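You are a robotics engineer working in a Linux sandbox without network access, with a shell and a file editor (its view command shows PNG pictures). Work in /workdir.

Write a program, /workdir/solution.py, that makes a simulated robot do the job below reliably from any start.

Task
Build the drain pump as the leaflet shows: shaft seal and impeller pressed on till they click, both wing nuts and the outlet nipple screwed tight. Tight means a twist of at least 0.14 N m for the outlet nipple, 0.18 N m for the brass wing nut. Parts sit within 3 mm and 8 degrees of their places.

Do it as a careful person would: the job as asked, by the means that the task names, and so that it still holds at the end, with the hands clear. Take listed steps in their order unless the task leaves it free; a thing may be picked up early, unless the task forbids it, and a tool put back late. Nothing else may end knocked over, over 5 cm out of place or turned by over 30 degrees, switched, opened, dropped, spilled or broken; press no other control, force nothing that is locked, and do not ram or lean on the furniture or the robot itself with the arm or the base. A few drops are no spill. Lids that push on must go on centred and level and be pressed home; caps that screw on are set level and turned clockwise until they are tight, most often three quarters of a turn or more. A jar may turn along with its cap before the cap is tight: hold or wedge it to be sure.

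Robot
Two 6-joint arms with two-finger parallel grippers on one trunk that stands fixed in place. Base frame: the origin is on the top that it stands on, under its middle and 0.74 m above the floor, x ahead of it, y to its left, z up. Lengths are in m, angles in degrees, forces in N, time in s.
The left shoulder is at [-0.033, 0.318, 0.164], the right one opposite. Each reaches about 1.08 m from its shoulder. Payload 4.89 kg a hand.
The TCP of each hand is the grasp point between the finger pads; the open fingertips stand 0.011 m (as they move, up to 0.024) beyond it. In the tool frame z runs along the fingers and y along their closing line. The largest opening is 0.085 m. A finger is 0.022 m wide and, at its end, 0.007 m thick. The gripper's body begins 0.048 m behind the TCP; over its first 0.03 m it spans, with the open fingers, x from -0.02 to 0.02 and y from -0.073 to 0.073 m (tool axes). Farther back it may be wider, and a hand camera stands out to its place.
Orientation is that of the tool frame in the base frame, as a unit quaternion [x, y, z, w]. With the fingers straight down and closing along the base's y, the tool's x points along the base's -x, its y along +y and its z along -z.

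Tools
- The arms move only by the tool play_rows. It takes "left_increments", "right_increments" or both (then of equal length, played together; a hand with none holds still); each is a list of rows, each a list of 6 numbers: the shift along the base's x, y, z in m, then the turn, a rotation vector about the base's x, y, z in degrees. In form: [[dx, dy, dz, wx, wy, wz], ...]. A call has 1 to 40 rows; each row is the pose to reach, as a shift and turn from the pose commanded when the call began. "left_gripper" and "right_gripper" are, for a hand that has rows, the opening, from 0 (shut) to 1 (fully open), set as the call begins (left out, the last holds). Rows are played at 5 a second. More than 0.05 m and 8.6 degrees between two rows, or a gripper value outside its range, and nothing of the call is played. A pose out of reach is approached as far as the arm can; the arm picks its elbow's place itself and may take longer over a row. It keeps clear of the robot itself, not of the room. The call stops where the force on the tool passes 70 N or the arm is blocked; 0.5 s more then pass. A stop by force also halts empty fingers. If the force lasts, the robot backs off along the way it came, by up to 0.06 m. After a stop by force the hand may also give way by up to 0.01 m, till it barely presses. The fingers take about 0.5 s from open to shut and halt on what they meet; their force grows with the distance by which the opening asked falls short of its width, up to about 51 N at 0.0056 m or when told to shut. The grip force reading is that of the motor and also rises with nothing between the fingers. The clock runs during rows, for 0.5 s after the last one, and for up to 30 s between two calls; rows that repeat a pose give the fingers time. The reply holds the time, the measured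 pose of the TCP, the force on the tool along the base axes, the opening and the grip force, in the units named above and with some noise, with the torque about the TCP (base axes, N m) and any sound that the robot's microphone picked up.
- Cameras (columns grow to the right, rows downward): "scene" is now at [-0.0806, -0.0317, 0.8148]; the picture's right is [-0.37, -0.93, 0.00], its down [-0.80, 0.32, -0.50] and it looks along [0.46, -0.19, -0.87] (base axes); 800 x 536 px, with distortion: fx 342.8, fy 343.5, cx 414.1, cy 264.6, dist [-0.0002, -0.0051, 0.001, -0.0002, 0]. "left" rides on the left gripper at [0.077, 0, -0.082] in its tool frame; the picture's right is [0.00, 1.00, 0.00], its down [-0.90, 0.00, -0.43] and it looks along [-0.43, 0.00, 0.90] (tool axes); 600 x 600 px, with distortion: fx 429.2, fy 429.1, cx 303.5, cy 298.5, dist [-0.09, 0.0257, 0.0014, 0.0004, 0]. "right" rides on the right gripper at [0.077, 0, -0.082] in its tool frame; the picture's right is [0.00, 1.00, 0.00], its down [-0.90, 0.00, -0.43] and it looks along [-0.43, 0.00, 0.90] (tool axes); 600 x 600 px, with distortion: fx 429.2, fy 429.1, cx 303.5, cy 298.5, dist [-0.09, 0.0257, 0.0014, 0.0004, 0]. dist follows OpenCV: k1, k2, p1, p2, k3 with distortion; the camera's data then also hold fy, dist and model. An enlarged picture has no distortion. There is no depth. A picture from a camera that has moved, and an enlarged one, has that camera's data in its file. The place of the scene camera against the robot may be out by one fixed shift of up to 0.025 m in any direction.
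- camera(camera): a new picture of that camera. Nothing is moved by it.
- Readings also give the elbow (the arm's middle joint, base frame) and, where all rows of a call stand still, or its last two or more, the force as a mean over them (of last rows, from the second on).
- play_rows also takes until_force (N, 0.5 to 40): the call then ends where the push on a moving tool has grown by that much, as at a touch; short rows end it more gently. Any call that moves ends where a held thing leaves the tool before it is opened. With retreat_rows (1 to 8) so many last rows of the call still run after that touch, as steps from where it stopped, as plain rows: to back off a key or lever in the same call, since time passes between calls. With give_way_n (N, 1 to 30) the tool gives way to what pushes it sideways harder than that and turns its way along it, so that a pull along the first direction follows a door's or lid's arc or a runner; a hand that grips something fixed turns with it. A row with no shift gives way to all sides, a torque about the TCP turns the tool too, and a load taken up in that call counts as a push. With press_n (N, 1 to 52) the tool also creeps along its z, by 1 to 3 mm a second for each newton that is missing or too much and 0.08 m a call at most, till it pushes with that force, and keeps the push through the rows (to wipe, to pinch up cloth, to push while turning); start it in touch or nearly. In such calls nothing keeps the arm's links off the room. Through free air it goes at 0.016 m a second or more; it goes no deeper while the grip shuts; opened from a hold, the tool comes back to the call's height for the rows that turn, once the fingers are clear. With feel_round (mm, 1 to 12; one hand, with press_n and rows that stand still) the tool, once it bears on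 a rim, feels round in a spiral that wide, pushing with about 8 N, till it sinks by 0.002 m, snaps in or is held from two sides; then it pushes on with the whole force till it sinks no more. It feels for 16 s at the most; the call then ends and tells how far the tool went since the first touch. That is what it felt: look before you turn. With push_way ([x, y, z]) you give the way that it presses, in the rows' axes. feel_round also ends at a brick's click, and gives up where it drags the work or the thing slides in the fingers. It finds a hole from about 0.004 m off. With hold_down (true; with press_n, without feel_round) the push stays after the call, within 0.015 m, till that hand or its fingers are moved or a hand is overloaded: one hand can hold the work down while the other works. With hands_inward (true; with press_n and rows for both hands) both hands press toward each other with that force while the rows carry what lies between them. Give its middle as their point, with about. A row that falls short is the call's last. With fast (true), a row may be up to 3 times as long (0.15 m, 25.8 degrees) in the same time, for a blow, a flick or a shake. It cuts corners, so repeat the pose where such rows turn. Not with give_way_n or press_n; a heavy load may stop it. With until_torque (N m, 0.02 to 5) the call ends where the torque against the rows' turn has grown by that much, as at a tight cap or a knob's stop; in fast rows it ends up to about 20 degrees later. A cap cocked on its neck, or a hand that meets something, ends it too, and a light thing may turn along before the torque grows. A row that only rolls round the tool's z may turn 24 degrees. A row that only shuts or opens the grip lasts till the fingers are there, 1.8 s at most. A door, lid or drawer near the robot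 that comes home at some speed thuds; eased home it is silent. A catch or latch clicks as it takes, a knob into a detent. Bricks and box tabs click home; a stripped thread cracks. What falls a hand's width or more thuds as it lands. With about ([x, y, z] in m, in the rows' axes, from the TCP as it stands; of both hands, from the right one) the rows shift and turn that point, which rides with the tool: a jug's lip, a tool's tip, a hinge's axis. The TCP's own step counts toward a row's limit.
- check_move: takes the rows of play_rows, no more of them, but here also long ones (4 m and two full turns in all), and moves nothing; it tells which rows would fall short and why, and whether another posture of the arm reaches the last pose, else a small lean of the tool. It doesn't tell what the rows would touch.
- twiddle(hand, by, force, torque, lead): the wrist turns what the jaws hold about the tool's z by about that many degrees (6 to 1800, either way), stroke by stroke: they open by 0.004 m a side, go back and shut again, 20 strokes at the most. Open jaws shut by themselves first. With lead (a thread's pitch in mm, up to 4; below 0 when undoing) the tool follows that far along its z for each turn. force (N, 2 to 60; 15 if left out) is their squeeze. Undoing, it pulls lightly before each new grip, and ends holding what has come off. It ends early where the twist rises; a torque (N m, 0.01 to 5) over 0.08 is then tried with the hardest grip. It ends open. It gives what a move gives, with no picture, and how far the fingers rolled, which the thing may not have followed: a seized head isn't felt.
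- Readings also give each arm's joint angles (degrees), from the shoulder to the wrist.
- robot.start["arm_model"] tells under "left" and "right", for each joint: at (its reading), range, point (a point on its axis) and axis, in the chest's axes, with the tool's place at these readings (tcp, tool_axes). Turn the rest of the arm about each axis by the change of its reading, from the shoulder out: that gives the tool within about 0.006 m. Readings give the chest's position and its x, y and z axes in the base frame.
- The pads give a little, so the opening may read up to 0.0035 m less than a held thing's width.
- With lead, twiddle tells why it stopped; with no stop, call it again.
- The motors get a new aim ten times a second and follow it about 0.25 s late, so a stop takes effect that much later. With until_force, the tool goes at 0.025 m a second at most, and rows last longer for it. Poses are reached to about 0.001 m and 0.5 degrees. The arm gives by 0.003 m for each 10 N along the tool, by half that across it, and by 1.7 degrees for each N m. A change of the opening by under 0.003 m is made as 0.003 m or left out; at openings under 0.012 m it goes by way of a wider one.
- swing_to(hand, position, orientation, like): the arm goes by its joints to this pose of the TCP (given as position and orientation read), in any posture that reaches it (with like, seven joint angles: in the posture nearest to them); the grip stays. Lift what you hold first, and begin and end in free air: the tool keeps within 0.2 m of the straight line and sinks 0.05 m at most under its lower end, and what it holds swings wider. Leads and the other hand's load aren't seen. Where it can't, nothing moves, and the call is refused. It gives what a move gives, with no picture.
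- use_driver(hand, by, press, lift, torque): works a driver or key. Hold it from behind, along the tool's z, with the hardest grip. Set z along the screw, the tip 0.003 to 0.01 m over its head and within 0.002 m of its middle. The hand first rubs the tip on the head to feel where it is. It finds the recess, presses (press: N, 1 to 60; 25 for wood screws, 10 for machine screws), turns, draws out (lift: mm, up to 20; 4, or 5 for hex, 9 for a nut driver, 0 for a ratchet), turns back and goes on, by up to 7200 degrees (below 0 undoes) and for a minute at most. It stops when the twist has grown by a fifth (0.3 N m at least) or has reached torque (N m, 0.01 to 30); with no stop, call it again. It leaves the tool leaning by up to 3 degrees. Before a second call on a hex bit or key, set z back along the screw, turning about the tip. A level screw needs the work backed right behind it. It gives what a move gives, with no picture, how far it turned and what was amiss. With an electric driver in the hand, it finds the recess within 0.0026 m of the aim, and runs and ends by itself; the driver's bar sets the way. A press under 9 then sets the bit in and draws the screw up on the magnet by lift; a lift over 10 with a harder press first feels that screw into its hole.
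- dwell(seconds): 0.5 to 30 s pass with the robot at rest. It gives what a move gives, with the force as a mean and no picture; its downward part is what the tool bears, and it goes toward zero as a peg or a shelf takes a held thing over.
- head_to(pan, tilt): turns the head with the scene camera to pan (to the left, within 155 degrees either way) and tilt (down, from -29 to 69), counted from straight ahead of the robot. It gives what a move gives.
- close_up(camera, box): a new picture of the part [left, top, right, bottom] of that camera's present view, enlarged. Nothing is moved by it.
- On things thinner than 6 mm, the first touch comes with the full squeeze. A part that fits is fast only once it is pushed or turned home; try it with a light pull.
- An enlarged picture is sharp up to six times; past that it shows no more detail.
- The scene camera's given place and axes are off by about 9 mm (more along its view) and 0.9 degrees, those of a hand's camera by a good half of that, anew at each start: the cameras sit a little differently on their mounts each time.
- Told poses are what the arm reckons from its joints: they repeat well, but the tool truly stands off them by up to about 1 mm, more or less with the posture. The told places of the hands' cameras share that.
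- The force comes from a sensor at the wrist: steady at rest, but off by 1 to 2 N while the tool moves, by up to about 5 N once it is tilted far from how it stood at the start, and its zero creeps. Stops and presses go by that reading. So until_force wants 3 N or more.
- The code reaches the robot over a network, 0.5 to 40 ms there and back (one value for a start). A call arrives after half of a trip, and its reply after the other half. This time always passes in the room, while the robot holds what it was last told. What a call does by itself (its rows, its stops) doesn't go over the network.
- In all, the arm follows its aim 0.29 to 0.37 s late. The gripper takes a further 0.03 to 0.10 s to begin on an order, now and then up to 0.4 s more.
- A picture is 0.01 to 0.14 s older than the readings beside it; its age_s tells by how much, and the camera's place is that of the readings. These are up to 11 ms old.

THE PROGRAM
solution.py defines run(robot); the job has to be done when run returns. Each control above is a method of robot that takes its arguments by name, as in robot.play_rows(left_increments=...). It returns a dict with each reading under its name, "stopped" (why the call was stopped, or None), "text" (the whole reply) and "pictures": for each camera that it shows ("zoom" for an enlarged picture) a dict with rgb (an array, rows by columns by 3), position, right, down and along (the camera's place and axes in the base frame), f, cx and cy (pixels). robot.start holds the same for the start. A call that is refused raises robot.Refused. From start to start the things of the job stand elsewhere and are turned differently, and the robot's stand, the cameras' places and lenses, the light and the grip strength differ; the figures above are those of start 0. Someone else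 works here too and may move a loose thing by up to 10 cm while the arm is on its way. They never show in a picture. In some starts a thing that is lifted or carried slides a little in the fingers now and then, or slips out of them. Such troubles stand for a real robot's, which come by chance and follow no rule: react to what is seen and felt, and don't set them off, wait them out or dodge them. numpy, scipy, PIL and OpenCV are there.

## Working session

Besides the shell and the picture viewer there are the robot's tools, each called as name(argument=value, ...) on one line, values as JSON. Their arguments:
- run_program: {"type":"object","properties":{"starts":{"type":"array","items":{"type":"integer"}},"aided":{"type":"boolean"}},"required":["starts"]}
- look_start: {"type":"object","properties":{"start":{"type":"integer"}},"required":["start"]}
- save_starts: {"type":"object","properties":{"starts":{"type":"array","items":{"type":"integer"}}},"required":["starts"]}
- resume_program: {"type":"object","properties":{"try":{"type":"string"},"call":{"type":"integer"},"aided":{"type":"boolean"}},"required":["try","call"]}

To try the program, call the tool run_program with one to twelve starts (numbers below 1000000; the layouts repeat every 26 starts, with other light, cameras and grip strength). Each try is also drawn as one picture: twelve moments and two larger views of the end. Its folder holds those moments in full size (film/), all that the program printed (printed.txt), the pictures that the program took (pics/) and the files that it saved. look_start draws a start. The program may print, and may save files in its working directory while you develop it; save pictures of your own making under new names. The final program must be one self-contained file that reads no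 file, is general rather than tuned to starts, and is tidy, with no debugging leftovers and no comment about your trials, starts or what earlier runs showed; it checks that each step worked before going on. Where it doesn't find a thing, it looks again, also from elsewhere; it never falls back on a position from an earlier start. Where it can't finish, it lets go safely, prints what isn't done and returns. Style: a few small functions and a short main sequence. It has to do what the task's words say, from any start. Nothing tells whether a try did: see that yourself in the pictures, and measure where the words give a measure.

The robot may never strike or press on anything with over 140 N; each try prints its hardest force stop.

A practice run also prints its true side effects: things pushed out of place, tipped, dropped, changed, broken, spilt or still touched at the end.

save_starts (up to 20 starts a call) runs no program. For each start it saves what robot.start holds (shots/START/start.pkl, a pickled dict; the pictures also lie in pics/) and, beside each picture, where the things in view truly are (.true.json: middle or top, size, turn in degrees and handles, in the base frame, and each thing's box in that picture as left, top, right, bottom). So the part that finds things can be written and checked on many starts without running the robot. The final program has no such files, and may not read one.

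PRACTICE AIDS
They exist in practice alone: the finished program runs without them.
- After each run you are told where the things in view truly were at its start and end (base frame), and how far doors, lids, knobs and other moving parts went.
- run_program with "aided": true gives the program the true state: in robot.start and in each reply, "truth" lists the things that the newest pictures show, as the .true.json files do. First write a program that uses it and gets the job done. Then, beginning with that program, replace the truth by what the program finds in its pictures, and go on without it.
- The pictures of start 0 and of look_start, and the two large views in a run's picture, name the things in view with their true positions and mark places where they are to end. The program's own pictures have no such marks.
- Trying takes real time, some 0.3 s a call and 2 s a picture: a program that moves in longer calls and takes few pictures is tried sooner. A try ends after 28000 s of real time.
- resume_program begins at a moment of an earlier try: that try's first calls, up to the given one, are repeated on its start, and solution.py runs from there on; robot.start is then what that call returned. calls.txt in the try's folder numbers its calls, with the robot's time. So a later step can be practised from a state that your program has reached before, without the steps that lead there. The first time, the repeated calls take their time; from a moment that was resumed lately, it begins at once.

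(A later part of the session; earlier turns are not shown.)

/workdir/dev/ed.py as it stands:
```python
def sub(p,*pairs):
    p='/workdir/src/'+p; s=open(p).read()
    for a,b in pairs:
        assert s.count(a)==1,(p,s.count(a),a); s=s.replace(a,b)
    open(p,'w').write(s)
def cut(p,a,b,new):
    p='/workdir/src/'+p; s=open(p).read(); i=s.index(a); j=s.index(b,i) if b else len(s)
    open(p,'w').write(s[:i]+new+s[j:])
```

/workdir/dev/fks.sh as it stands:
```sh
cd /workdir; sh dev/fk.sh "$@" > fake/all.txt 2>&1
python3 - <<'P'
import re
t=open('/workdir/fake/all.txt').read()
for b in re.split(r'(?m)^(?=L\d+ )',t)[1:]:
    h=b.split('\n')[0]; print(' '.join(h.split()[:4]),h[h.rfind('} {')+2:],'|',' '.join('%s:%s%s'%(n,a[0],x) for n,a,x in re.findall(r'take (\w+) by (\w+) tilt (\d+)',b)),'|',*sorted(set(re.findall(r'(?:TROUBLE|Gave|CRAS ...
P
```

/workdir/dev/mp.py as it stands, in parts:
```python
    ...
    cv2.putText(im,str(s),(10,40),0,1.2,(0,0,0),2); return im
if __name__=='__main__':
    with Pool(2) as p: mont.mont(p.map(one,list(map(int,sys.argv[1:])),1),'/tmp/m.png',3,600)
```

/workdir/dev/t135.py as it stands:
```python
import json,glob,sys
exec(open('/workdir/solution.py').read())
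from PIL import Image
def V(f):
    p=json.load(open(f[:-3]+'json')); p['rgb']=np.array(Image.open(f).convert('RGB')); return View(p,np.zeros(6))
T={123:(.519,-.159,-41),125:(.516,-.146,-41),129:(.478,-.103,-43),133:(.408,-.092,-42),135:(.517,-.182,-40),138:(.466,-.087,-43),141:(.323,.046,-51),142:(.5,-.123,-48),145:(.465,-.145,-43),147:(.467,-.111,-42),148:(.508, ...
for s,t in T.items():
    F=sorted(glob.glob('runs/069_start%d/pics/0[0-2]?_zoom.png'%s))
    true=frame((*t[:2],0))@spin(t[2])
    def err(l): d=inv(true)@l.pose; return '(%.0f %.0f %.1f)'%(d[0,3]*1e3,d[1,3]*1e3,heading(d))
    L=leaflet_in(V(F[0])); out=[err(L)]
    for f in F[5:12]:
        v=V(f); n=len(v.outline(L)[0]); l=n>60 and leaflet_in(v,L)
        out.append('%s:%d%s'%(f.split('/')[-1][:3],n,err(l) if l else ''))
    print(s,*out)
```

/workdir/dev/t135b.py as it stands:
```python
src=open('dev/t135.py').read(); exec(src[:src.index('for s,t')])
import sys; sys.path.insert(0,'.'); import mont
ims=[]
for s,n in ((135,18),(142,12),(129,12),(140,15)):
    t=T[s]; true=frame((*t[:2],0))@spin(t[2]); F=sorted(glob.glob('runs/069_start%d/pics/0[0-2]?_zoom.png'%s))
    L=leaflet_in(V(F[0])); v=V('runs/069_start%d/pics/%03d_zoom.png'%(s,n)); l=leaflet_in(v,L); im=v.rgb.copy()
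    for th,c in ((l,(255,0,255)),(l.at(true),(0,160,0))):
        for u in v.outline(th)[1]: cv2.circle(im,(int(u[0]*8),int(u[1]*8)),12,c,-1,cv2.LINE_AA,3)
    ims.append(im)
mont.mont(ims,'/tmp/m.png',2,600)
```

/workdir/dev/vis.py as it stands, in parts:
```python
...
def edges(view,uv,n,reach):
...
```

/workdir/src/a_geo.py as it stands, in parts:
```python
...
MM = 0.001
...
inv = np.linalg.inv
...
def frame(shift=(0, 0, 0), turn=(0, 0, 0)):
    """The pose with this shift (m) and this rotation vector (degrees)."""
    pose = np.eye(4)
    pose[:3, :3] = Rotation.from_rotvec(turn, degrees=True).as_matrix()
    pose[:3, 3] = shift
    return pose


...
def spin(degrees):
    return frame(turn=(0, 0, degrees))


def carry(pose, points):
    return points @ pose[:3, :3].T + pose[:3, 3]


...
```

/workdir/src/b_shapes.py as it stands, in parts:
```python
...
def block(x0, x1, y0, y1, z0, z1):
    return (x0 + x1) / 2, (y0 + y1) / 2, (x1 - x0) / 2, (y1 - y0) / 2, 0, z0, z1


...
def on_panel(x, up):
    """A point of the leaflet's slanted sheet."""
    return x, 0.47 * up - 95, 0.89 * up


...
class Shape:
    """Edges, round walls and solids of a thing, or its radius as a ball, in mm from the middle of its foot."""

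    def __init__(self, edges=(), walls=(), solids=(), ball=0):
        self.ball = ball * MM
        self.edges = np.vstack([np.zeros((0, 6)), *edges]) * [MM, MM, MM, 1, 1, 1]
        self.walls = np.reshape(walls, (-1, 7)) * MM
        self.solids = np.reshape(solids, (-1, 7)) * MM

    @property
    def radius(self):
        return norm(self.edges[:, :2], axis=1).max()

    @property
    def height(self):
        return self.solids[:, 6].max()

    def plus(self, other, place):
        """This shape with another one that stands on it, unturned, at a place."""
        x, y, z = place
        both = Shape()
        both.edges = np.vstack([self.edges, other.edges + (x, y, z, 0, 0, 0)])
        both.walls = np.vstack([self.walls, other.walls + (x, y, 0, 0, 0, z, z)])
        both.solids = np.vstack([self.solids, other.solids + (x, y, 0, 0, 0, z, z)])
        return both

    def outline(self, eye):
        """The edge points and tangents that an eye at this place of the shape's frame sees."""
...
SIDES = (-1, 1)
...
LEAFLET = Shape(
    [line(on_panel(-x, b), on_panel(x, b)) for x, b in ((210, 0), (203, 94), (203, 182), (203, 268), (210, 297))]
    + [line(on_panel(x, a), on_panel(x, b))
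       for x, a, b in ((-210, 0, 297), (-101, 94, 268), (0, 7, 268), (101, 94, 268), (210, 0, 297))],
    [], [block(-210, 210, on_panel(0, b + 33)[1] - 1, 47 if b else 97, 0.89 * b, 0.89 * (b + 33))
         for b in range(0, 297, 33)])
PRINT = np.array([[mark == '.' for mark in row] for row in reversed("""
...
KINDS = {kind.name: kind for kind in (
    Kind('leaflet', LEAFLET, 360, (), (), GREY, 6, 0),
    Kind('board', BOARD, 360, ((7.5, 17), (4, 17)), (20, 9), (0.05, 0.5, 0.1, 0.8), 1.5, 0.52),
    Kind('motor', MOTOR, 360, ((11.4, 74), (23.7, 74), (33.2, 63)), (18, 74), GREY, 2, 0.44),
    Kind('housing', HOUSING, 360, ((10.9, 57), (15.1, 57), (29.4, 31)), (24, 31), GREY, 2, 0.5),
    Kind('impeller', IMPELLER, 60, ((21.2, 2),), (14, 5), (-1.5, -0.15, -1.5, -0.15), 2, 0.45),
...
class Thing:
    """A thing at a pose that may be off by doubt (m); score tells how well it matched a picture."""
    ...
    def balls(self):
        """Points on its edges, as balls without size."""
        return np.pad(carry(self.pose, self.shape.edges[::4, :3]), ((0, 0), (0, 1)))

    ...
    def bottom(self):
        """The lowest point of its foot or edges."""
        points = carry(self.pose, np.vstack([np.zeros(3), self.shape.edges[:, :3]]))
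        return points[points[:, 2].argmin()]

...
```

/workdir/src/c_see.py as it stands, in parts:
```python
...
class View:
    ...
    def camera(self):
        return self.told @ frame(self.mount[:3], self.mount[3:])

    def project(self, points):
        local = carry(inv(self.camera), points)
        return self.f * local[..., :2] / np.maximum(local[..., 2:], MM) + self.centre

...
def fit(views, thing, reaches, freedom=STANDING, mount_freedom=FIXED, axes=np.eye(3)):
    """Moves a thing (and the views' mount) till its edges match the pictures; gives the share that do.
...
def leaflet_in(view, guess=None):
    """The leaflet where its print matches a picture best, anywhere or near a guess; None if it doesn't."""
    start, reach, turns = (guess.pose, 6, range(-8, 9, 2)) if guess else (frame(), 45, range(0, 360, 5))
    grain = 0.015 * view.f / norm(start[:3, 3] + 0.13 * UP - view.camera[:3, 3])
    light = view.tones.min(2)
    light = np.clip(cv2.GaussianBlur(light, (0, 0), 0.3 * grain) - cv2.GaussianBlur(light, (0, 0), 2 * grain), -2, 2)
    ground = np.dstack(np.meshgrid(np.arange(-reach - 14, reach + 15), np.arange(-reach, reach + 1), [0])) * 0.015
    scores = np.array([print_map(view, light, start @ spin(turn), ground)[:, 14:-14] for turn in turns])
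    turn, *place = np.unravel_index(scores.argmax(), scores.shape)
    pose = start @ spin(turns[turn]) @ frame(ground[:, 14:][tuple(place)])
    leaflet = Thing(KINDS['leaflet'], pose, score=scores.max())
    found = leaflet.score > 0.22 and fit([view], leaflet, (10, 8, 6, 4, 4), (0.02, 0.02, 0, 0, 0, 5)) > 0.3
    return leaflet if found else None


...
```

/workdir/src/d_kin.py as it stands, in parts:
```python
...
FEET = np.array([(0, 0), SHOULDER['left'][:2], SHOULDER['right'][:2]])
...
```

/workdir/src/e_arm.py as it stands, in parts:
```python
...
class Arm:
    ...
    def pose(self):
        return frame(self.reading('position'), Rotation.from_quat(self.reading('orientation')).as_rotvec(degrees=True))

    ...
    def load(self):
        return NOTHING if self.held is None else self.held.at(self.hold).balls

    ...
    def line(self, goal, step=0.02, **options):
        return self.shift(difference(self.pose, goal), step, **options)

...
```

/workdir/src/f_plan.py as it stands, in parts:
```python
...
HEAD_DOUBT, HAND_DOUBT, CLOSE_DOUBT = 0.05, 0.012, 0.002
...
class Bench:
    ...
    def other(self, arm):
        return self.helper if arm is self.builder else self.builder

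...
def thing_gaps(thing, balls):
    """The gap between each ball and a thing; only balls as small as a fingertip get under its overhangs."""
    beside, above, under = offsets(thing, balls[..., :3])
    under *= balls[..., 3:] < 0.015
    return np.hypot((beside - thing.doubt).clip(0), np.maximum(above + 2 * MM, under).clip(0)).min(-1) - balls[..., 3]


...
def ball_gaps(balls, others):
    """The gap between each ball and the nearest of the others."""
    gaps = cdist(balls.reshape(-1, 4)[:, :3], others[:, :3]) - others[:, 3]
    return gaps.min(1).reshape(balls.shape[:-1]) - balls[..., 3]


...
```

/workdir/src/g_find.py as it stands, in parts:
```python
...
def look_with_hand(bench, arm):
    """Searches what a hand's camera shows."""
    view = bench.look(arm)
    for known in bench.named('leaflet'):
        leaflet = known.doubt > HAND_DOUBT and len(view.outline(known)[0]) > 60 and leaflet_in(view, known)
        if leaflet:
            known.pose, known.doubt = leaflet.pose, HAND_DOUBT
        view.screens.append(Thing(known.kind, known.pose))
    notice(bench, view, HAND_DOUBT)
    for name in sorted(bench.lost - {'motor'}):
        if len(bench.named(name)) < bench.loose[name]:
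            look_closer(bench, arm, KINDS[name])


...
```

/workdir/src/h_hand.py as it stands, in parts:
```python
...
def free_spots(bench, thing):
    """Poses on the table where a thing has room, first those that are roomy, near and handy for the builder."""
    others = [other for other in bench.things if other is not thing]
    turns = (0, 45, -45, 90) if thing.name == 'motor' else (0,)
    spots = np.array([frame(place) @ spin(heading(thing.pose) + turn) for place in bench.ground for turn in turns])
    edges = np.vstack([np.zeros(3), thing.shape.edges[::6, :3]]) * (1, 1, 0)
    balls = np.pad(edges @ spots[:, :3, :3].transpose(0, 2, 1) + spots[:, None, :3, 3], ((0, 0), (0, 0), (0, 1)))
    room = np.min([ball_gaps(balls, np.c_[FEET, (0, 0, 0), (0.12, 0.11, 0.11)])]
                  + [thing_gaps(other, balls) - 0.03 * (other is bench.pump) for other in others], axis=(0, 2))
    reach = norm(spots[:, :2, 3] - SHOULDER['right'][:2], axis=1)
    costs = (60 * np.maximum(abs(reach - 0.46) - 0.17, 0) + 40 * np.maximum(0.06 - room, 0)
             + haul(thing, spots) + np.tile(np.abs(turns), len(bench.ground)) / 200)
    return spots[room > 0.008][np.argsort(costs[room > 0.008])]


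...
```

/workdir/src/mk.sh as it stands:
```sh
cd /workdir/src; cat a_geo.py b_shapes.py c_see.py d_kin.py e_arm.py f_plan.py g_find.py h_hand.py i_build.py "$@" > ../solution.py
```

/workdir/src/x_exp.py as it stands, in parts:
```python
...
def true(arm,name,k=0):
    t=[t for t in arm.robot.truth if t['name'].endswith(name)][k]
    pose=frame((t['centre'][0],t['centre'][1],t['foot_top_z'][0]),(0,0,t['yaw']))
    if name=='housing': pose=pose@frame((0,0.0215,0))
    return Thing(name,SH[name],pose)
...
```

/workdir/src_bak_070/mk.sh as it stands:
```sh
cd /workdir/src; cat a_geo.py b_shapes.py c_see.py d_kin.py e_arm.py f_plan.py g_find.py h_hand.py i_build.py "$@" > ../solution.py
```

View /tmp/m.png

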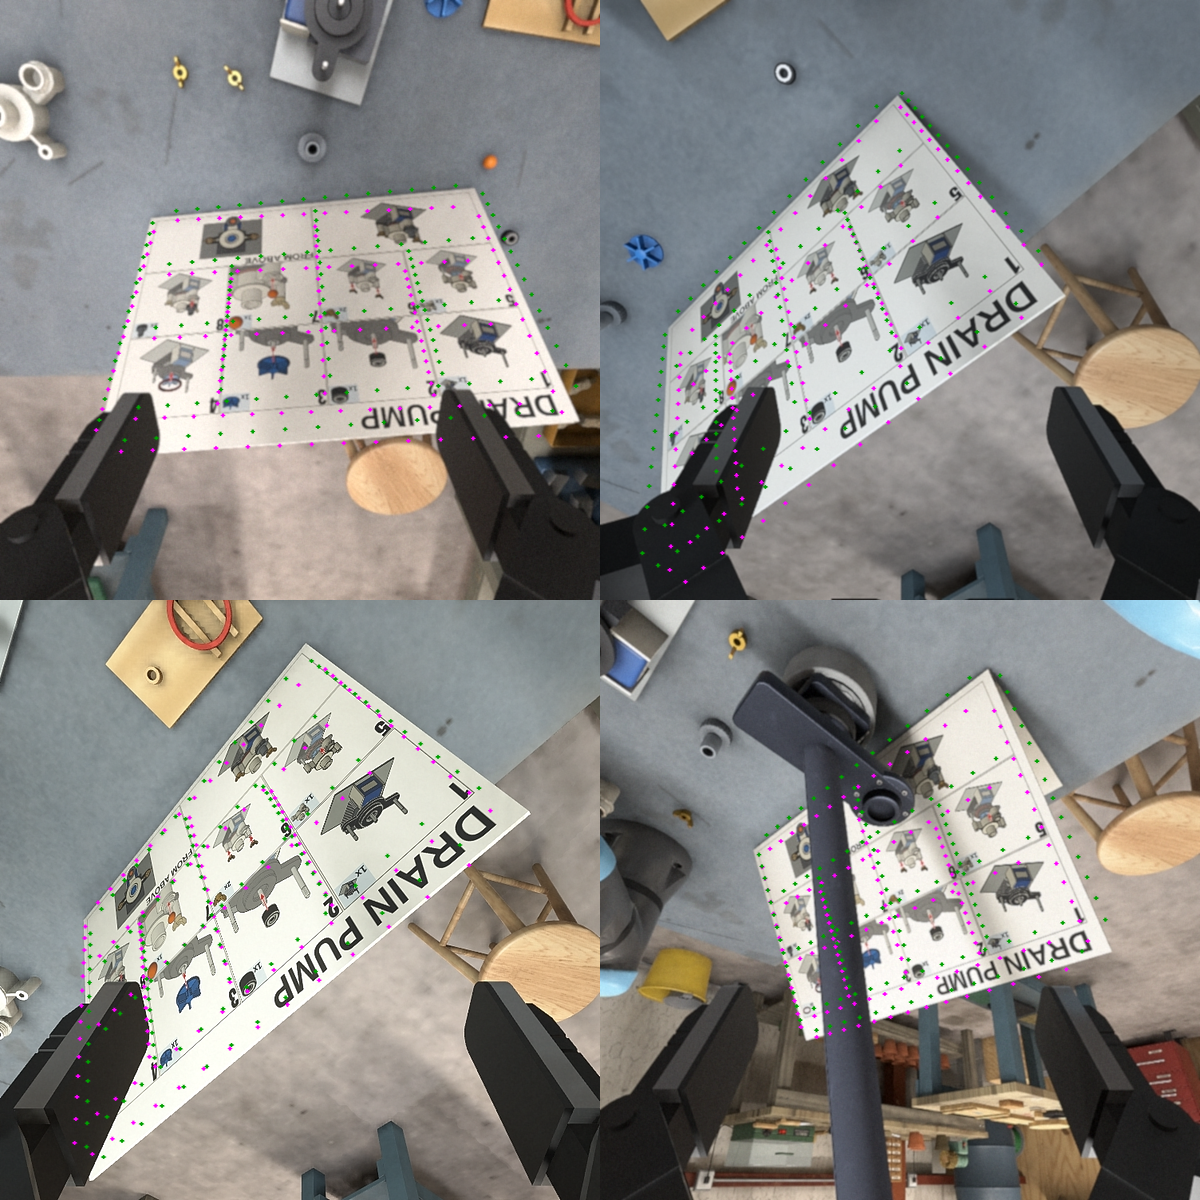

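```bash
cd /workdir && cat > dev/t135c.py <<'E'
src=open('dev/t135.py').read(); exec(src[:src.index('for s,t')])
C={(135,18):([(152,218),(474,188)],[(579,422)]),(142,12):([(297,97),(68,329)],[(466,292)]),(129,12):([(303,44),(84,321)],[(529,212),(88,578)]),(140,15):([(388,70),(154,250)],[(512,351),(207,440)])}
for (s,n),(b,tp) in C.items():
    t=T[s]; true=frame((*t[:2],0))@spin(t[2]); v=V('runs/069_start%d/pics/%03d_zoom.png'%(s,n))
    def hit(u,z):
        d=v.camera[:3,:3]@np.r_[(np.array(u)-v.centre)/v.f,1]; e=v.camera[:3,3]; return np.round(carry(inv(true),e+d*(z-e[2])/d[2])*1e3)
    print(s,[hit(u,0.002).tolist() for u in b],[hit(u,0.265).tolist() for u in tp])
E
python dev/t135c.py; python - <<'E'
import json,glob
for f in sorted(glob.glob('/workdir/shots/*/pics/*scene*.true.json'))[:8]:
    j=json.load(open(f)); j=j if isinstance(j,list) else j.get('things',j)
    for t in j:
        if 'leaf' in str(t.get('name')): print(f[15:20],t)
E
```

```text
135 [[215.0, -88.0, 2.0], [-205.0, -90.0, 2.0]] [[-206.0, 59.0, 265.0]]
142 [[-204.0, -86.0, 2.0], [214.0, -88.0, 2.0]] [[-207.0, 58.0, 265.0]]
129 [[-216.0, -102.0, 2.0], [212.0, -102.0, 2.0]] [[-217.0, 56.0, 265.0], [215.0, 50.0, 265.0]]
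140 [[-201.0, -90.0, 2.0], [225.0, -88.0, 2.0]] [[-203.0, 61.0, 265.0], [229.0, 67.0, 265.0]]
0/pic {'name': 'leaflet', 'centre': [0.411, -0.038, 0.133], 'size': [0.42, 0.193, 0.265], 'yaw': -43.0, 'tilt': 0, 'foot_top_z': [0.0, 0.265], 'box': [244, 122, 412, 343]}
1/pic {'name': 'leaflet', 'centre': [0.477, -0.11, 0.133], 'size': [0.42, 0.193, 0.265], 'yaw': -44.0, 'tilt': 0, 'foot_top_z': [0.0, 0.265], 'box': [157, 66, 336, 310]}
11/pi {'name': 'leaflet', 'centre': [0.323, 0.046, 0.133], 'size': [0.42, 0.193, 0.265], 'yaw': -51.0, 'tilt': 0, 'foot_top_z': [0.0, 0.265], 'box': [197, 87, 417, 329]}
12/pi {'name': 'leaflet', 'centre': [0.5, -0.123, 0.133], 'size': [0.42, 0.193, 0.265], 'yaw': -48.0, 'tilt': 0, 'foot_top_z': [0.0, 0.265], 'box': [161, 69, 358, 323]}
13/pi {'name': 'leaflet', 'centre': [0.408, -0.031, 0.133], 'size': [0.42, 0.193, 0.265], 'yaw': -48.0, 'tilt': 0, 'foot_top_z': [0.0, 0.265], 'box': [240, 65, 456, 322]}
14/pi {'name': 'leaflet', 'centre': [0.491, -0.151, 0.133], 'size': [0.42, 0.193, 0.265], 'yaw': -44.0, 'tilt': 0, 'foot_top_z': [0.0, 0.265], 'box': [107, 113, 269, 360]}
15/pi {'name': 'leaflet', 'centre': [0.465, -0.145, 0.133], 'size': [0.42, 0.193, 0.265], 'yaw': -43.0, 'tilt': 0, 'foot_top_z': [0.0, 0.265], 'box': [303, 105, 442, 314]}
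```

```bash
cd /workdir && python - <<'E'
import sys; sys.path.insert(0,'dev')
from ed import *
sub('b_shapes.py',("return x, 0.47 * up - 95, 0.89 * up","return x, 0.51 * up - 95, 0.89 * up"),("47 if b else 97","59 if b else 97"))
E
sh src/mk.sh; python dev/t135.py; python dev/t135b.py; cat dev/lf2.py | head -30
```

```text
123 (37 27 -2.3) 012:34 014:137(14 -3 -0.3) 017:15 024:2
125 (35 3 -0.1) 010:65 012:137(4 2 2.9) 015:38 018:37 021:0 024:0
129 (30 12 2.1) 011:37 012:140(2 -5 -1.3) 015:20 018:21 021:20 025:0 028:0
133 (8 8 -1.5) 011:35 012:136(5 -1 -1.0) 015:39 018:38 022:0 025:0 029:0
135 (16 -29 -1.3) 011:38 012:37 015:44 018:140(11 13 0.9) 021:4 024:1 026:14
138 (14 15 -2.8) 011:111(-1 0 0.8) 012:140(10 -3 0.5) 015:12 019:25 024:0 027:24
141 (18 4 -1.8) 011:0 012:22 016:1 020:140(6 -4 -0.2) 024:28 027:20
142 (25 -12 1.6) 010:18 012:140(4 5 0.5) 015:27 018:57 023:25 026:0
145 (26 11 -1.6) 011:1 012:140(7 -9 -0.3) 015:73(73 79 -2.8) 019:25 023:0 029:48
147 (33 8 0.9) 011:44 012:132(1 0 0.4) 015:26 018:16 024:0 026:0
148 (38 36 -1.9) 011:96(15 18 -3.6) 012:122(4 -8 -1.0) 016:5 020:6 023:27 026:0 028:0
140 (1 15 -0.8) 011:0 012:0 015:140(23 8 0.8) 018:107(21 44 -3.7) 021:31 024:22 027:0
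from data import *
import time
cv2.setNumThreads(1)
g=lib('a_geo','b_shapes','c_see','d_kin'); globals().update(g)
acc=[]
for s in map(int,sys.argv[2:]):
    P=[tpose(g,t) for t in tr(s,'leaflet')]; out=''
    for i,(k,p,r) in enumerate(survey(s)):
        if i not in (0,5,9,10): continue
        v=mkview(g,k,p,r); t0=time.time(); f=leaflet_in(v)
        vis=v.shows(carry(P[0],LEAFLET.edges[:,:3])).mean() if P else -1
        out+=' | v%.1f m%.2f s%.2f '%(vis,f.map,f.share)+('d%.0f y%.0f'%(apart(f.pose,P[0])*1000,heading(f.pose)-heading(P[0])) if P else str(f.pose[:2,3].round(2))+str(round(heading(f.pose))))
        if i==0 and f.share>.55:
            a,b=np.meshgrid(np.arange(-209.5,210),np.arange(299.5,0,-1)); im=v.colours(carry(f.pose,np.stack(on_panel(a,b),-1)*MM)).min(2); acc.append(im/np.percentile(im,75))
    print(s,out,'%.1fs'%(time.time()-t0))
np.save(f'/workdir/v/acc{sys.argv[1]}.npy',acc)
```

View /tmp/m.png

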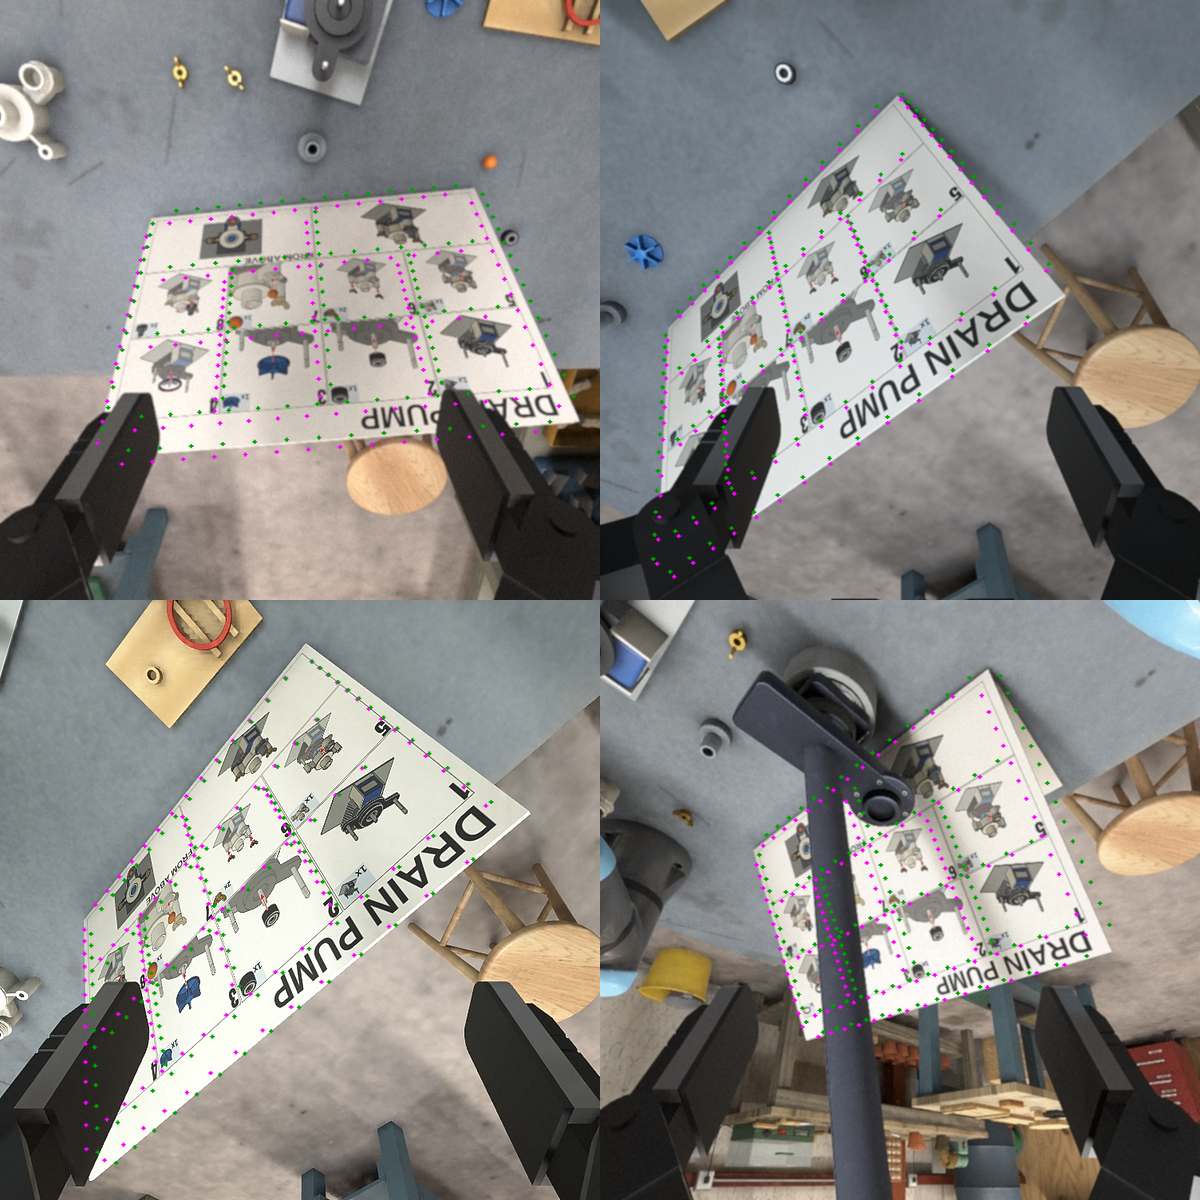

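```bash
cd /workdir && cat > dev/lf3.py <<'E'
src=open('dev/t135.py').read(); exec(src[:src.index('for s,t')])
import pickle,os
cv2.setNumThreads(1)
TR={}
for f in glob.glob('/workdir/shots/*/pics/*.true.json'):
    j=json.load(open(f)); j=j if isinstance(j,list) else j.get('things',j)
    for t in j:
        if t.get('name')=='leaflet': TR[int(f.split('/')[3])%26]=(*t['centre'][:2],t['yaw'])
TR.update({s%26:t for s,t in T.items()})
if __name__=='__main__':
  print(len(TR))
  runs={int(d.split('start')[1]):d for d in sorted(glob.glob('runs/0[4-6]?_start*')) if len(glob.glob(d+'/pics/0[0-2]?_zoom.png'))>11 and os.path.exists(d+'/pics/004_zoom.png')}
  D=[]; real=fit; fit=lambda *a:1
  for s,d in runs.items():
    if s%26 not in TR: continue
    F=sorted(glob.glob(d+'/pics/0[0-3]?_zoom.png')); v=V(F[0])
    if v.camera[2,3]<.75: continue
    L=leaflet_in(v)
    if not L: print(s,'none'); continue
    D.append((s,F[0],'head',L.pose,L.score)); real([v],L,(10,8,6,4,4),(.02,.02,0,0,0,5))
    for f in F[5:14]:
        v=V(f); n=len(v.outline(L)[0]); l=n>60 and v.camera[2,3]<.75 and leaflet_in(v,L)
        if l: D.append((s,f,n,l.pose,l.score))
  pickle.dump(D,open('/tmp/lf.pkl','wb')); print(len(D))
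E
time python dev/lf3.py
```

```text
25
31
real	0m17.027s
user	0m16.802s
sys	0m0.160s
```

```bash
cd /workdir && ls runs | tr '\n' ' ' | cut -c1-2500; ls runs/059_start111/pics | head; df -h . | tail -1; ls runs/055*/ | head -20
```

```text
003_start0 004_start0 005_start0 006_start0 007_start11 007_start4 007_start8 008_start10 008_start11 008_start13 008_start15 008_start19 008_start25 008_start3 008_start8 009_start0 009_start1 009_start12 009_start17 009_start21 009_start23 009_start4 009_start5 010_start7 011_start7 012_start7 013_start7 014_start7 015_start7 016_start7 017_start7 018_start7 019_start7 020_start7 021_start7 022_start7 023_start7 024_start7 025_start7 026_start0 026_start10 026_start11 026_start21 026_start3 026_start8 027_start7 028_start7 029_start7 030_start26 030_start27 030_start28 030_start29 030_start30 030_start31 030_start32 030_start34 030_start35 030_start36 030_start37 030_start38 031_start34 032_start37 033_start34 034_start28 034_start29 034_start30 034_start38 035_start39 035_start40 035_start41 035_start42 035_start43 035_start44 035_start45 035_start46 035_start47 035_start48 035_start49 035_start50 036_start51 036_start52 036_start53 036_start54 036_start55 036_start56 036_start57 036_start58 036_start59 036_start60 036_start61 036_start62 037_start56 038_start56 039_start0 039_start30 039_start4 039_start8 040_start63 040_start64 040_start65 040_start66 040_start67 040_start68 040_start69 040_start70 040_start71 040_start72 040_start73 040_start74 041_start66 042_start71 043_start66 044_start66 045_start66 046_start66 047_start66 048_start66 049_start66 050_start75 050_start76 050_start77 050_start78 050_start79 050_start80 050_start81 050_start82 050_start83 050_start84 050_start85 050_start88 051_start82 052_start82 053_start82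 054_start75 055_start86 055_start87 055_start89 055_start90 055_start91 055_start92 055_start93 055_start94 055_start95 055_start96 055_start97 055_start98 056_start100 056_start101 056_start102 056_start103 056_start104 056_start105 056_start106 056_start107 056_start108 056_start109 056_start110 056_start99 057_start106 058_start106 058_start108 059_start111 059_start112 059_start113 059_start114 059_start115 059_start116 059_start117 059_start118 059_start119 059_start120 059_start121 059_start122 060_start119 061_start119 062_start118 063_start118 064_start118 065_start114 066_start114 067_start114 068_start114 069_start123 069_start125 069_start129 069_start133 069_start135 069_start138 069_start140 069_start141 069_start142 069_start145 069_start147 069_start148 070_start140 
000_left.json
000_left.png
000_right.json
000_right.png
000_scene.json
000_scene.png
004_zoom.json
004_zoom.png
005_zoom.json
005_zoom.png
/dev/vda        252G  7.4G   74G  10% /
runs/055_start86/:
calls.txt
film
film.png
log.txt
o001_cal.jpg
o001_cal.pkl
o002_ball.jpg
o002_ball.pkl
o003_seal.jpg
o003_seal.pkl
o004_motor.jpg
o004_motor.pkl
o005_pump.jpg
o005_pump.pkl
o006_held.jpg
o006_held.pkl
o007_held.jpg
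o007_held.pkl
o008_cal.jpg
```

```bash
cd /workdir && sed -i 's/)>11 and/)>7 and/' dev/lf3.py && time python dev/lf3.py && cat > dev/lf4.py <<'E'
src=open('dev/lf3.py').read(); exec(src[:src.index("if __name__")])
D=pickle.load(open('/tmp/lf.pkl','rb')); VS={f:V(f) for _,f,*_ in D}
def mk(H,Vt): return Shape([line(on_panel(-x,b),on_panel(x,b)) for x,b in H]+[line(on_panel(x,a),on_panel(x,b)) for x,a,b in Vt],[],LEAFLET.solids/MM)
OUT=mk(((210,0),(210,297)),((-210,0,297),(210,0,297)))
ALL=mk(((210,0),(203,7),(203,94),(203,182),(203,268),(210,297)),((-210,0,297),(-203,7,268),(-101,94,268),(0,7,268),(101,94,268),(203,7,268),(210,0,297)))
def ev(name,stages):
    R={'head':[],'part':[],'full':[]}
    for s,f,n,p,sc in D:
        t=TR[s%26]; true=frame((*t[:2],0))@spin(t[2]); l=Thing(KINDS['leaflet'],p); sh=1
        for shape,reaches in stages: l.shape=shape; sh=fit([VS[f]],l,reaches,(.02,.02,0,0,0,5))
        c=np.array([[-.21,-.095,0],[.21,-.095,0]]); e=(carry(inv(true)@l.pose,c)-c)*1e3
        R['head' if n=='head' else 'part' if n<118 else 'full'].append((e[:,0].mean(),e[:,1].mean(),abs(e[:,:2]).max(),sh,sc))
    print(name)
    for k,r in R.items():
        r=np.array(r); ok=r[:,3]>.3; q=r[ok]; print('   ',k,ok.sum(),'/',len(r),'bias',q[:,:2].mean(0).round(),'sd',q[:,:2].std(0).round(),'worst pct',np.percentile(q[:,2],(50,90,97,100)).round(),'share',np.percentile(r[:,3],(0,5,50)).round(2))
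    return R
if __name__=='__main__':
  ev('none',[]); R=ev('now',[(LEAFLET,(10,8,6,4,4))]); print(np.round(R['part'],2))
  ev('all',[(ALL,(10,8,6,4,4))])
  R=ev('outer',[(OUT,(25,20,15,10,6))]); print(np.round(R['part'],2))
  ev('outer+now',[(OUT,(25,20,15,10)),(LEAFLET,(6,4,4))])
E
python dev/lf4.py
```

```text
25
63
none
    head 26 / 26 bias [28. 14.] sd [12. 15.] worst pct [30. 46. 48. 52.] share [1. 1. 1.]
    part 13 / 13 bias [11. 20.] sd [21. 28.] worst pct [23. 75. 92. 97.] share [1. 1. 1.]
    full 24 / 24 bias [8. 5.] sd [6. 7.] worst pct [11. 21. 25. 30.] share [1. 1. 1.]
now
    head 26 / 26 bias [24. 11.] sd [12. 14.] worst pct [28. 40. 45. 52.] share [0.36 0.38 0.55]
    part 13 / 13 bias [ 7. 16.] sd [21. 27.] worst pct [14. 70. 85. 90.] share [0.31 0.32 0.52]
    full 24 / 24 bias [5. 1.] sd [5. 6.] worst pct [ 9. 15. 18. 22.] share [0.39 0.4  0.61]
[[ -0.    24.92  35.89   0.35   0.24]
 [ -2.84  -8.93  13.16   0.88   0.34]
 [  4.66   5.85   6.02   0.71   0.52]
 [  4.7    5.04  11.24   0.77   0.31]
 [ 14.84  -0.35  14.92   0.5    0.44]
 [ -0.87 -11.86  14.35   0.82   0.4 ]
 [  8.52  -4.86  13.38   0.52   0.25]
 [  1.85   5.99   6.36   0.76   0.48]
 [  5.85   0.59   5.86   0.68   0.31]
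 [ 68.34  79.47  89.85   0.33   0.23]
 [-30.24  57.95  76.68   0.46   0.28]
 [  9.32  42.69  43.06   0.31   0.32]
 [  8.93  17.69  30.94   0.44   0.45]]
all
    head 26 / 26 bias [24. 11.] sd [12. 15.] worst pct [28. 42. 45. 52.] share [0.32 0.38 0.47]
    part 12 / 13 bias [ 2. 11.] sd [12. 20.] worst pct [15. 43. 63. 73.] share [0.3  0.32 0.6 ]
    full 24 / 24 bias [5. 1.] sd [5. 6.] worst pct [10. 16. 23. 25.] share [0.35 0.37 0.51]
outer
    head 26 / 26 bias [21.  7.] sd [15. 14.] worst pct [24. 45. 50. 53.] share [0.51 0.56 0.67]
    part 13 / 13 bias [ 6. 15.] sd [24. 26.] worst pct [13. 65. 85. 91.] share [0.54 0.55 0.85]
    full 24 / 24 bias [ 4. -1.] sd [5. 4.] worst pct [ 7. 11. 13. 14.] share [0.55 0.57 0.81]
[[-16.76  17.66  18.59   0.85   0.24]
 [ -3.29  -8.7   12.72   0.87   0.34]
 [  4.64   6.1    6.18   0.77   0.52]
 [  5.13   5.11  11.84   1.     0.31]
 [ 28.58   1.55  28.58   0.77   0.44]
 [  2.19 -12.83  13.31   1.     0.4 ]
 [ 12.89  -2.48  13.03   0.85   0.25]
 [ -3.84   4.64   8.86   0.88   0.48]
 [  5.49   0.4    5.5    0.96   0.31]
 [ 68.81  78.21  91.21   0.54   0.23]
 [-40.41  60.07  72.61   0.59   0.28]
 [  7.39  31.89  32.33   0.73   0.32]
 [  8.14  19.41  35.3    0.55   0.45]]
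outer+now
    head 26 / 26 bias [20.  7.] sd [14. 14.] worst pct [22. 42. 46. 51.] share [0.47 0.47 0.62]
    part 13 / 13 bias [ 6. 15.] sd [22. 25.] worst pct [14. 63. 83. 90.] share [0.31 0.35 0.5 ]
    full 24 / 24 bias [ 3. -2.] sd [5. 4.] worst pct [ 7. 11. 13. 14.] share [0.4  0.46 0.7 ]
real	0m30.838s
user	0m30.728s
sys	0m0.192s
```

```bash
cd /workdir && python - <<'E'
import sys; sys.path.insert(0,'dev')
from ed import *
sub('b_shapes.py',('''    [line(on_panel(-x, b), on_panel(x, b)) for x, b in ((210, 0), (203, 94), (203, 182), (203, 268), (210, 297))]
    + [line(on_panel(x, a), on_panel(x, b))
       for x, a, b in ((-210, 0, 297), (-101, 94, 268), (0, 7, 268), (101, 94, 268), (210, 0, 297))],
    [], [block(-210, 210, on_panel(0, b + 33)[1] - 1, 59 if b else 97, 0.89 * b, 0.89 * (b + 33))
         for b in range(0, 297, 33)])''','''    [line(*(on_panel(x, up) for x, up in ((-210, 0), (210, 0), (210, 297), (-210, 297), (-210, 0))))], [],
    [block(-210, 210, on_panel(0, b + 33)[1] - 1, 59 if b else 97, 0.89 * b, 0.89 * (b + 33))
     for b in range(0, 297, 33)])'''),
('''    def plus(self, other, place):''','''    @property
    def extremes(self):
        """Some points of its edges, and the lower corners of its blocks."""
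        corners = [(x + s * half_x, y + t * half_y, z)
                   for x, y, half_x, half_y, r, z, _ in self.solids if not r for s in SIDES for t in SIDES]
        return np.vstack([self.edges[::4, :3], *corners])

    def plus(self, other, place):'''),
('''        """Points on its edges, as balls without size."""
        return np.pad(carry(self.pose, self.shape.edges[::4, :3]), ((0, 0), (0, 1)))''','''        """Its extremes, as balls without size."""
        return np.pad(carry(self.pose, self.shape.extremes), ((0, 0), (0, 1)))'''))
sub('c_see.py',("fit([view], leaflet, (10, 8, 6, 4, 4), (0.02, 0.02, 0, 0, 0, 5)) > 0.3","fit([view], leaflet, (25, 20, 15, 10, 6), (0.02, 0.02, 0, 0, 0, 5)) > 0.35"))
sub('g_find.py',('''        leaflet = known.doubt > HAND_DOUBT and len(view.outline(known)[0]) > 60 and leaflet_in(view, known)
''','''        framed = (abs(view.project(carry(known.pose, LEAFLET.edges[:, :3])) - view.centre) < 300).all(1).mean() > 0.75
        leaflet = known.doubt > HAND_DOUBT and framed and len(view.outline(known)[0]) > 24 and leaflet_in(view, known)
'''))
sub('h_hand.py',("thing.shape.edges[::6, :3]]) * (1, 1, 0)","thing.shape.extremes]) * (1, 1, 0)"),
('''    room = np.min([ball_gaps(balls, np.c_[FEET, (0, 0, 0), (0.12, 0.11, 0.11)])]
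                  + [thing_gaps(other, balls) - 0.03 * (other is bench.pump) for other in others], axis=(0, 2))
''','''    gaps = [thing_gaps(other, balls) - 0.03 * (other is bench.pump or other.name == 'leaflet') for other in others]
    room = np.min([ball_gaps(balls, np.c_[FEET, (0, 0, 0), (0.12, 0.11, 0.11)]), *gaps], axis=(0, 2))
'''))
E
sh src/mk.sh; grep -n "\.balls" src/*.py | grep -v "arm.balls\|other(arm).balls\|builder.balls"; cat > dev/lf5.py <<'E'
src=open('dev/lf3.py').read(); exec(src[:src.index("if __name__")])
D=pickle.load(open('/tmp/lf.pkl','rb'))
for s,f,n,p,sc in D:
    v=V(f); t=TR[s%26]; true=frame((*t[:2],0))@spin(t[2])
    def err(l):
        c=np.array([[-.21,-.095,0],[.21,-.095,0]]); return round(abs(carry(inv(true)@l.pose,c)-c).max()*1e3) if l else None
    if n=='head': known=leaflet_in(v); print('\n',s,'head',err(known),end=' | '); continue
    fr=(abs(view_p:=v.project(carry(known.pose, LEAFLET.edges[:, :3])) - v.centre) < 300).all(1).mean()
    print('%.2f n%d e%s'%(fr,len(v.outline(known)[0]),err(leaflet_in(v,known))),end=' | ')
E
python dev/lf5.py
```

```text
src/c_see.py:26:        self.mount, self.balls, self.tool, self.width, self.screens = mount, balls, tool, width, []
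src/c_see.py:42:        inside &= ~shaded(self.balls, points, eye)
src/e_arm.py:34:        return NOTHING if self.held is None else self.held.at(self.hold).balls
src/h_hand.py:341:            plan = choose(bench.supposing(thing), arm, options, 0, opening, thing.at(hold).balls)
src/i_build.py:336:    feet = [thing.balls[thing.balls[:, 2] < 0.02, :2] for thing in bench.things]

 101 head 20 | 1.00 n56 e14 | 
 103 head 53 | 0.64 n36 e7 | 
 104 head 21 | 0.93 n51 e3 | 
 105 head 14 | 1.00 n56 e4 | 0.84 n45 e56 | 
 106 head 24 | 1.00 n56 e9 | 0.43 n23 e45 | 
 107 head 15 | 0.62 n35 e13 | 
 110 head 48 | 1.00 n56 e15 | 
 111 head 39 | 0.98 n54 e10 | 
 112 head 18 | 0.62 n34 e6 | 1.00 n56 e18 | 0.41 n23 e15 | 
 113 head 36 | 0.98 n55 e14 | 
 114 head 30 | 1.00 n56 e4 | 
 116 head 39 | 1.00 n55 e6 | 
 117 head 22 | 0.62 n35 e28 | 0.38 n21 e13 | 
 118 head 20 | 0.52 n29 e13 | 
 120 head 15 | 0.98 n55 e6 | 
 121 head 11 | 1.00 n56 e7 | 
 122 head 26 | 0.57 n31 e8 | 1.00 n56 e8 | 
 125 head 24 | 0.98 n55 e7 | 
 129 head 29 | 1.00 n56 e2 | 
 133 head 16 | 0.93 n51 e6 | 
 135 head 44 | 1.00 n56 e7 | 
 141 head 24 | 1.00 n56 e7 | 
 142 head 19 | 1.00 n56 e6 | 0.50 n26 e5 | 
 145 head 26 | 1.00 n56 e9 | 0.48 n27 e92 | 0.68 n36 e47 | 0.64 n34 e34 | 
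 147 head 45 | 0.95 n52 e4 | 
 148 head 41 | 0.55 n30 e11 | 0.71 n39 e12 | 
```

```bash
cd /workdir && python - <<'E'
import sys; sys.path.insert(0,'dev')
from ed import *
sub('g_find.py',('''        framed = (abs(view.project(carry(known.pose, LEAFLET.edges[:, :3])) - view.centre) < 300).all(1).mean() > 0.75
        leaflet = known.doubt > HAND_DOUBT and framed and len(view.outline(known)[0]) > 24 and leaflet_in(view, known)
        if leaflet:
            known.pose, known.doubt = leaflet.pose, HAND_DOUBT
''','''        leaflet = known.doubt > HAND_DOUBT and len(view.outline(known)[0]) > 24 and leaflet_in(view, known)
        if leaflet:
            framed = (abs(view.project(carry(leaflet.pose, LEAFLET.edges[:, :3])) - view.centre) < 300).all(1).mean()
            known.pose, known.doubt = leaflet.pose, HAND_DOUBT if framed > 0.88 else known.doubt
'''))
E
sh src/mk.sh; sed -n 322,365p src/i_build.py; grep -n -i "leaflet" dev/fake.py
```

```text
# ---------------------------------------------------------------- the job

def raise_hands(bench):
    for arm in (bench.builder, bench.helper):
        wake(arm)


def find_parts(bench):
    """Finds the parts, and notes the area of the table that they and the robot stand on."""
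    look_with_head(bench)
    for arm in (bench.builder, bench.helper):
        look_with_hand(bench, arm)
    survey(bench, GRIPS, looks=14)
    survey(bench, ['motor'])
    feet = [thing.balls[thing.balls[:, 2] < 0.02, :2] for thing in bench.things]
    sides = ConvexHull(np.vstack([FEET, *feet])).equations
    bench.ground = GROUND[(GROUND[:, :2] @ sides[:, :2].T + sides[:, 2] < -0.02).all(1)]


def free_hands(bench):
    """Draws the hands back; what they still hold is set down, what they lost is to be searched for."""
    for arm in (bench.builder, bench.helper):
        if arm.holding:
            set_down(bench, arm)
        arm.line(backed(arm.pose), 0.012)
        if arm.held:
            bench.loose[arm.held.name] += 1
            lose(bench, release(arm))


def recover(bench):
    """Gets ready to try a step again; a pump that is still open is stood ready anew."""
    free_hands(bench)
    if bench.pump and bench.loose['ring']:
        stand_motor(bench)


def withdraw(bench):
    """Ends with the hands empty and high; what cannot be carried to a free spot is let down where it is."""
    for _ in range(2):
        with contextlib.suppress(Trouble):
            free_hands(bench)
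    for arm in (bench.builder, bench.helper):
        with contextlib.suppress(Trouble):
11:    if not any(t.name=='leaflet' for t in T): T.append(g['Thing'](g['KINDS']['leaflet'],frame((-.174,.079,0),(0,0,85))))
39:                gaps=g['thing_gaps'](t,B); near=g['apart'](t.pose,r.pose[h])<(.125 if t.mounted or t.name in('motor','board') else .06) and t.name!='leaflet'
82:                C=[t for t in T if not t.mounted and t.name not in('leaflet','board','ring') and not any(x and x[0] is t for x in r.held.values()) and not(t.name=='motor' and any(x.mounted for x in T))]
106:        keep=view.screens; view.screens=[x for x in T if x.name=='leaflet' and x is not t]
114:    g['leaflet_in']=lambda view,guess=None:next((noisy(view,t) for t in T if t.name=='leaflet' and visible(view,t)>.3),None)
130:            if step.__name__ in('find_parts','stand_motor'): log.append('%s t=%.0f leaflet off %.0f'%(robot.step,robot.t,1000*g['apart'](bench.named('leaflet')[0].pose,next(t for t in T if t.name=='leaflet').pose)))
```

```bash
cd /workdir && grep -n "shape.edges\|\.edges\[" src/[c-i]_*.py; python - <<'E'
import sys; sys.path.insert(0,'dev')
from ed import *
sub('b_shapes.py',('''    @property
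    def balls(self):
        """Its extremes''','''    @property
    def edges(self):
        return carry(self.pose, self.shape.edges[:, :3])

    @property
    def balls(self):
        """Its extremes'''),
("points = carry(self.pose, np.vstack([np.zeros(3), self.shape.edges[:, :3]]))","points = np.vstack([self.pose[:3, 3], self.edges])"))
sub('g_find.py',("view.project(carry(leaflet.pose, LEAFLET.edges[:, :3]))","view.project(leaflet.edges)"))
sub('i_build.py',("thing.balls[thing.balls[:, 2] < 0.02, :2]","thing.edges[thing.edges[:, 2] < 0.02, :2]"))
E
sh src/mk.sh; time sh dev/fks.sh | cut -c1-220
```

```text
src/c_see.py:217:    shown = view.shows(carry(thing.pose, thing.shape.edges[:, :3])).mean()
src/g_find.py:112:            framed = (abs(view.project(carry(leaflet.pose, LEAFLET.edges[:, :3])) - view.centre) < 300).all(1).mean()
src/h_hand.py:66:    points, start, seen = thing.shape.edges[::8, :3], thing.pose, []
L0 t=571 h=[0.03/0.11/0.13] cpu=14 {} | seal:r12 impeller:r35 | 
L1 t=560 h=[0.04/0.05/0.09] cpu=14 {} | impeller:r24 nipple:r12 | 
L2 t=641 h=[0.02/0.04/0.13] cpu=29 {} | seal:r24 impeller:r24 nut:r12 ball:r35 nipple:r35 | 
L3 t=627 h=[0.02/0.04/0.09] cpu=22 {} | motor:r0 seal:r12 impeller:r12 nut:r45 | MOTOR rows 26 high 0 max 0.03 
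L4 t=694 h=[0.02/0.08/0.16] cpu=22 {} | impeller:r12 ring:r12 housing:r12 nut:r24 nipple:l12 | 
L5 t=633 h=[0.04/0.06/0.23] cpu=27 {} | motor:r0 seal:r12 impeller:r24 ring:r12 nut:r12 | MOTOR rows 35 high 0 max 0.04 
L6 t=523 h=[0.03/0.09/0.17] cpu=13 {} | impeller:r12 | 
L7 t=506 h=[0.04/0.07/0.12] cpu=11 {} |  | 
L8 t=693 h=[0.05/0.14/0.39] cpu=30 {} | motor:l0 seal:r35 | MOTOR rows 55 high 32 max 0.08 
L9 t=526 h=[0.03/0.08/0.14] cpu=12 {} | ball:r12 | 
L10 t=690 h=[0.02/0.07/0.13] cpu=22 {} | ring:r24 housing:l24 nut:r35 nut:r45 ball:r12 nipple:r12 | 
L11 t=754 h=[0.03/0.05/0.13] cpu=41 {} | motor:l0 motor:r0 seal:r35 impeller:r12 ring:l0 nut:r35 ball:r35 nipple:r12 | MOTOR rows 53 high 0 max 0.04 
L12 t=592 h=[0.04/0.05/0.11] cpu=21 {} | motor:l0 ball:r24 | MOTOR rows 28 high 0 max 0.04 
L13 t=648 h=[0.04/0.05/0.11] cpu=24 {} | nut:l0 ball:l12 nipple:r35 | 
L14 t=574 h=[0.03/0.04/0.1] cpu=15 {} | impeller:r12 ball:r24 | 
L15 t=588 h=[0.04/0.05/0.11] cpu=15 {} | seal:r35 nut:r12 nipple:r24 | 
L16 t=604 h=[0.03/0.06/0.18] cpu=17 {} | seal:r12 impeller:l12 nut:r12 | 
L17 t=595 h=[0.04/0.04/0.12] cpu=23 {} | motor:l0 impeller:r24 nut:r12 | MOTOR rows 26 high 0 max 0.04 
L18 t=534 h=[0.03/0.09/0.17] cpu=24 {} | motor:r12 impeller:r12 | MOTOR rows 24 high 0 max 0.03 
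L19 t=625 h=[0.02/0.05/0.15] cpu=26 {} | motor:l0 impeller:r24 nut:r12 ball:r24 | MOTOR rows 32 high 0 max 0.03 
L20 t=556 h=[0.03/0.05/0.13] cpu=15 {} | impeller:r12 nut:r24 | 
L21 t=641 h=[0.03/0.07/0.15] cpu=26 {} | motor:l0 seal:r12 impeller:r24 nipple:r12 | MOTOR rows 26 high 0 max 0.03 
L22 t=565 h=[0.04/0.07/0.13] cpu=14 {} | seal:r12 impeller:r24 | 
L23 t=554 h=[0.03/0.04/0.1] cpu=15 {} | seal:r12 impeller:r35 | 
L24 t=539 h=[0.03/0.05/0.11] cpu=14 {} | seal:r24 nut:r12 | 
L25 t=644 h=[0.04/0.08/0.13] cpu=26 {'left-arm': (0.013, 'stand_motor', 49)} | motor:l12 seal:r12 impeller:r35 ball:r12 | MOTOR rows 31 high 6 max 0.10 
real	4m48.858s
user	8m45.866s
sys	0m20.671s
```

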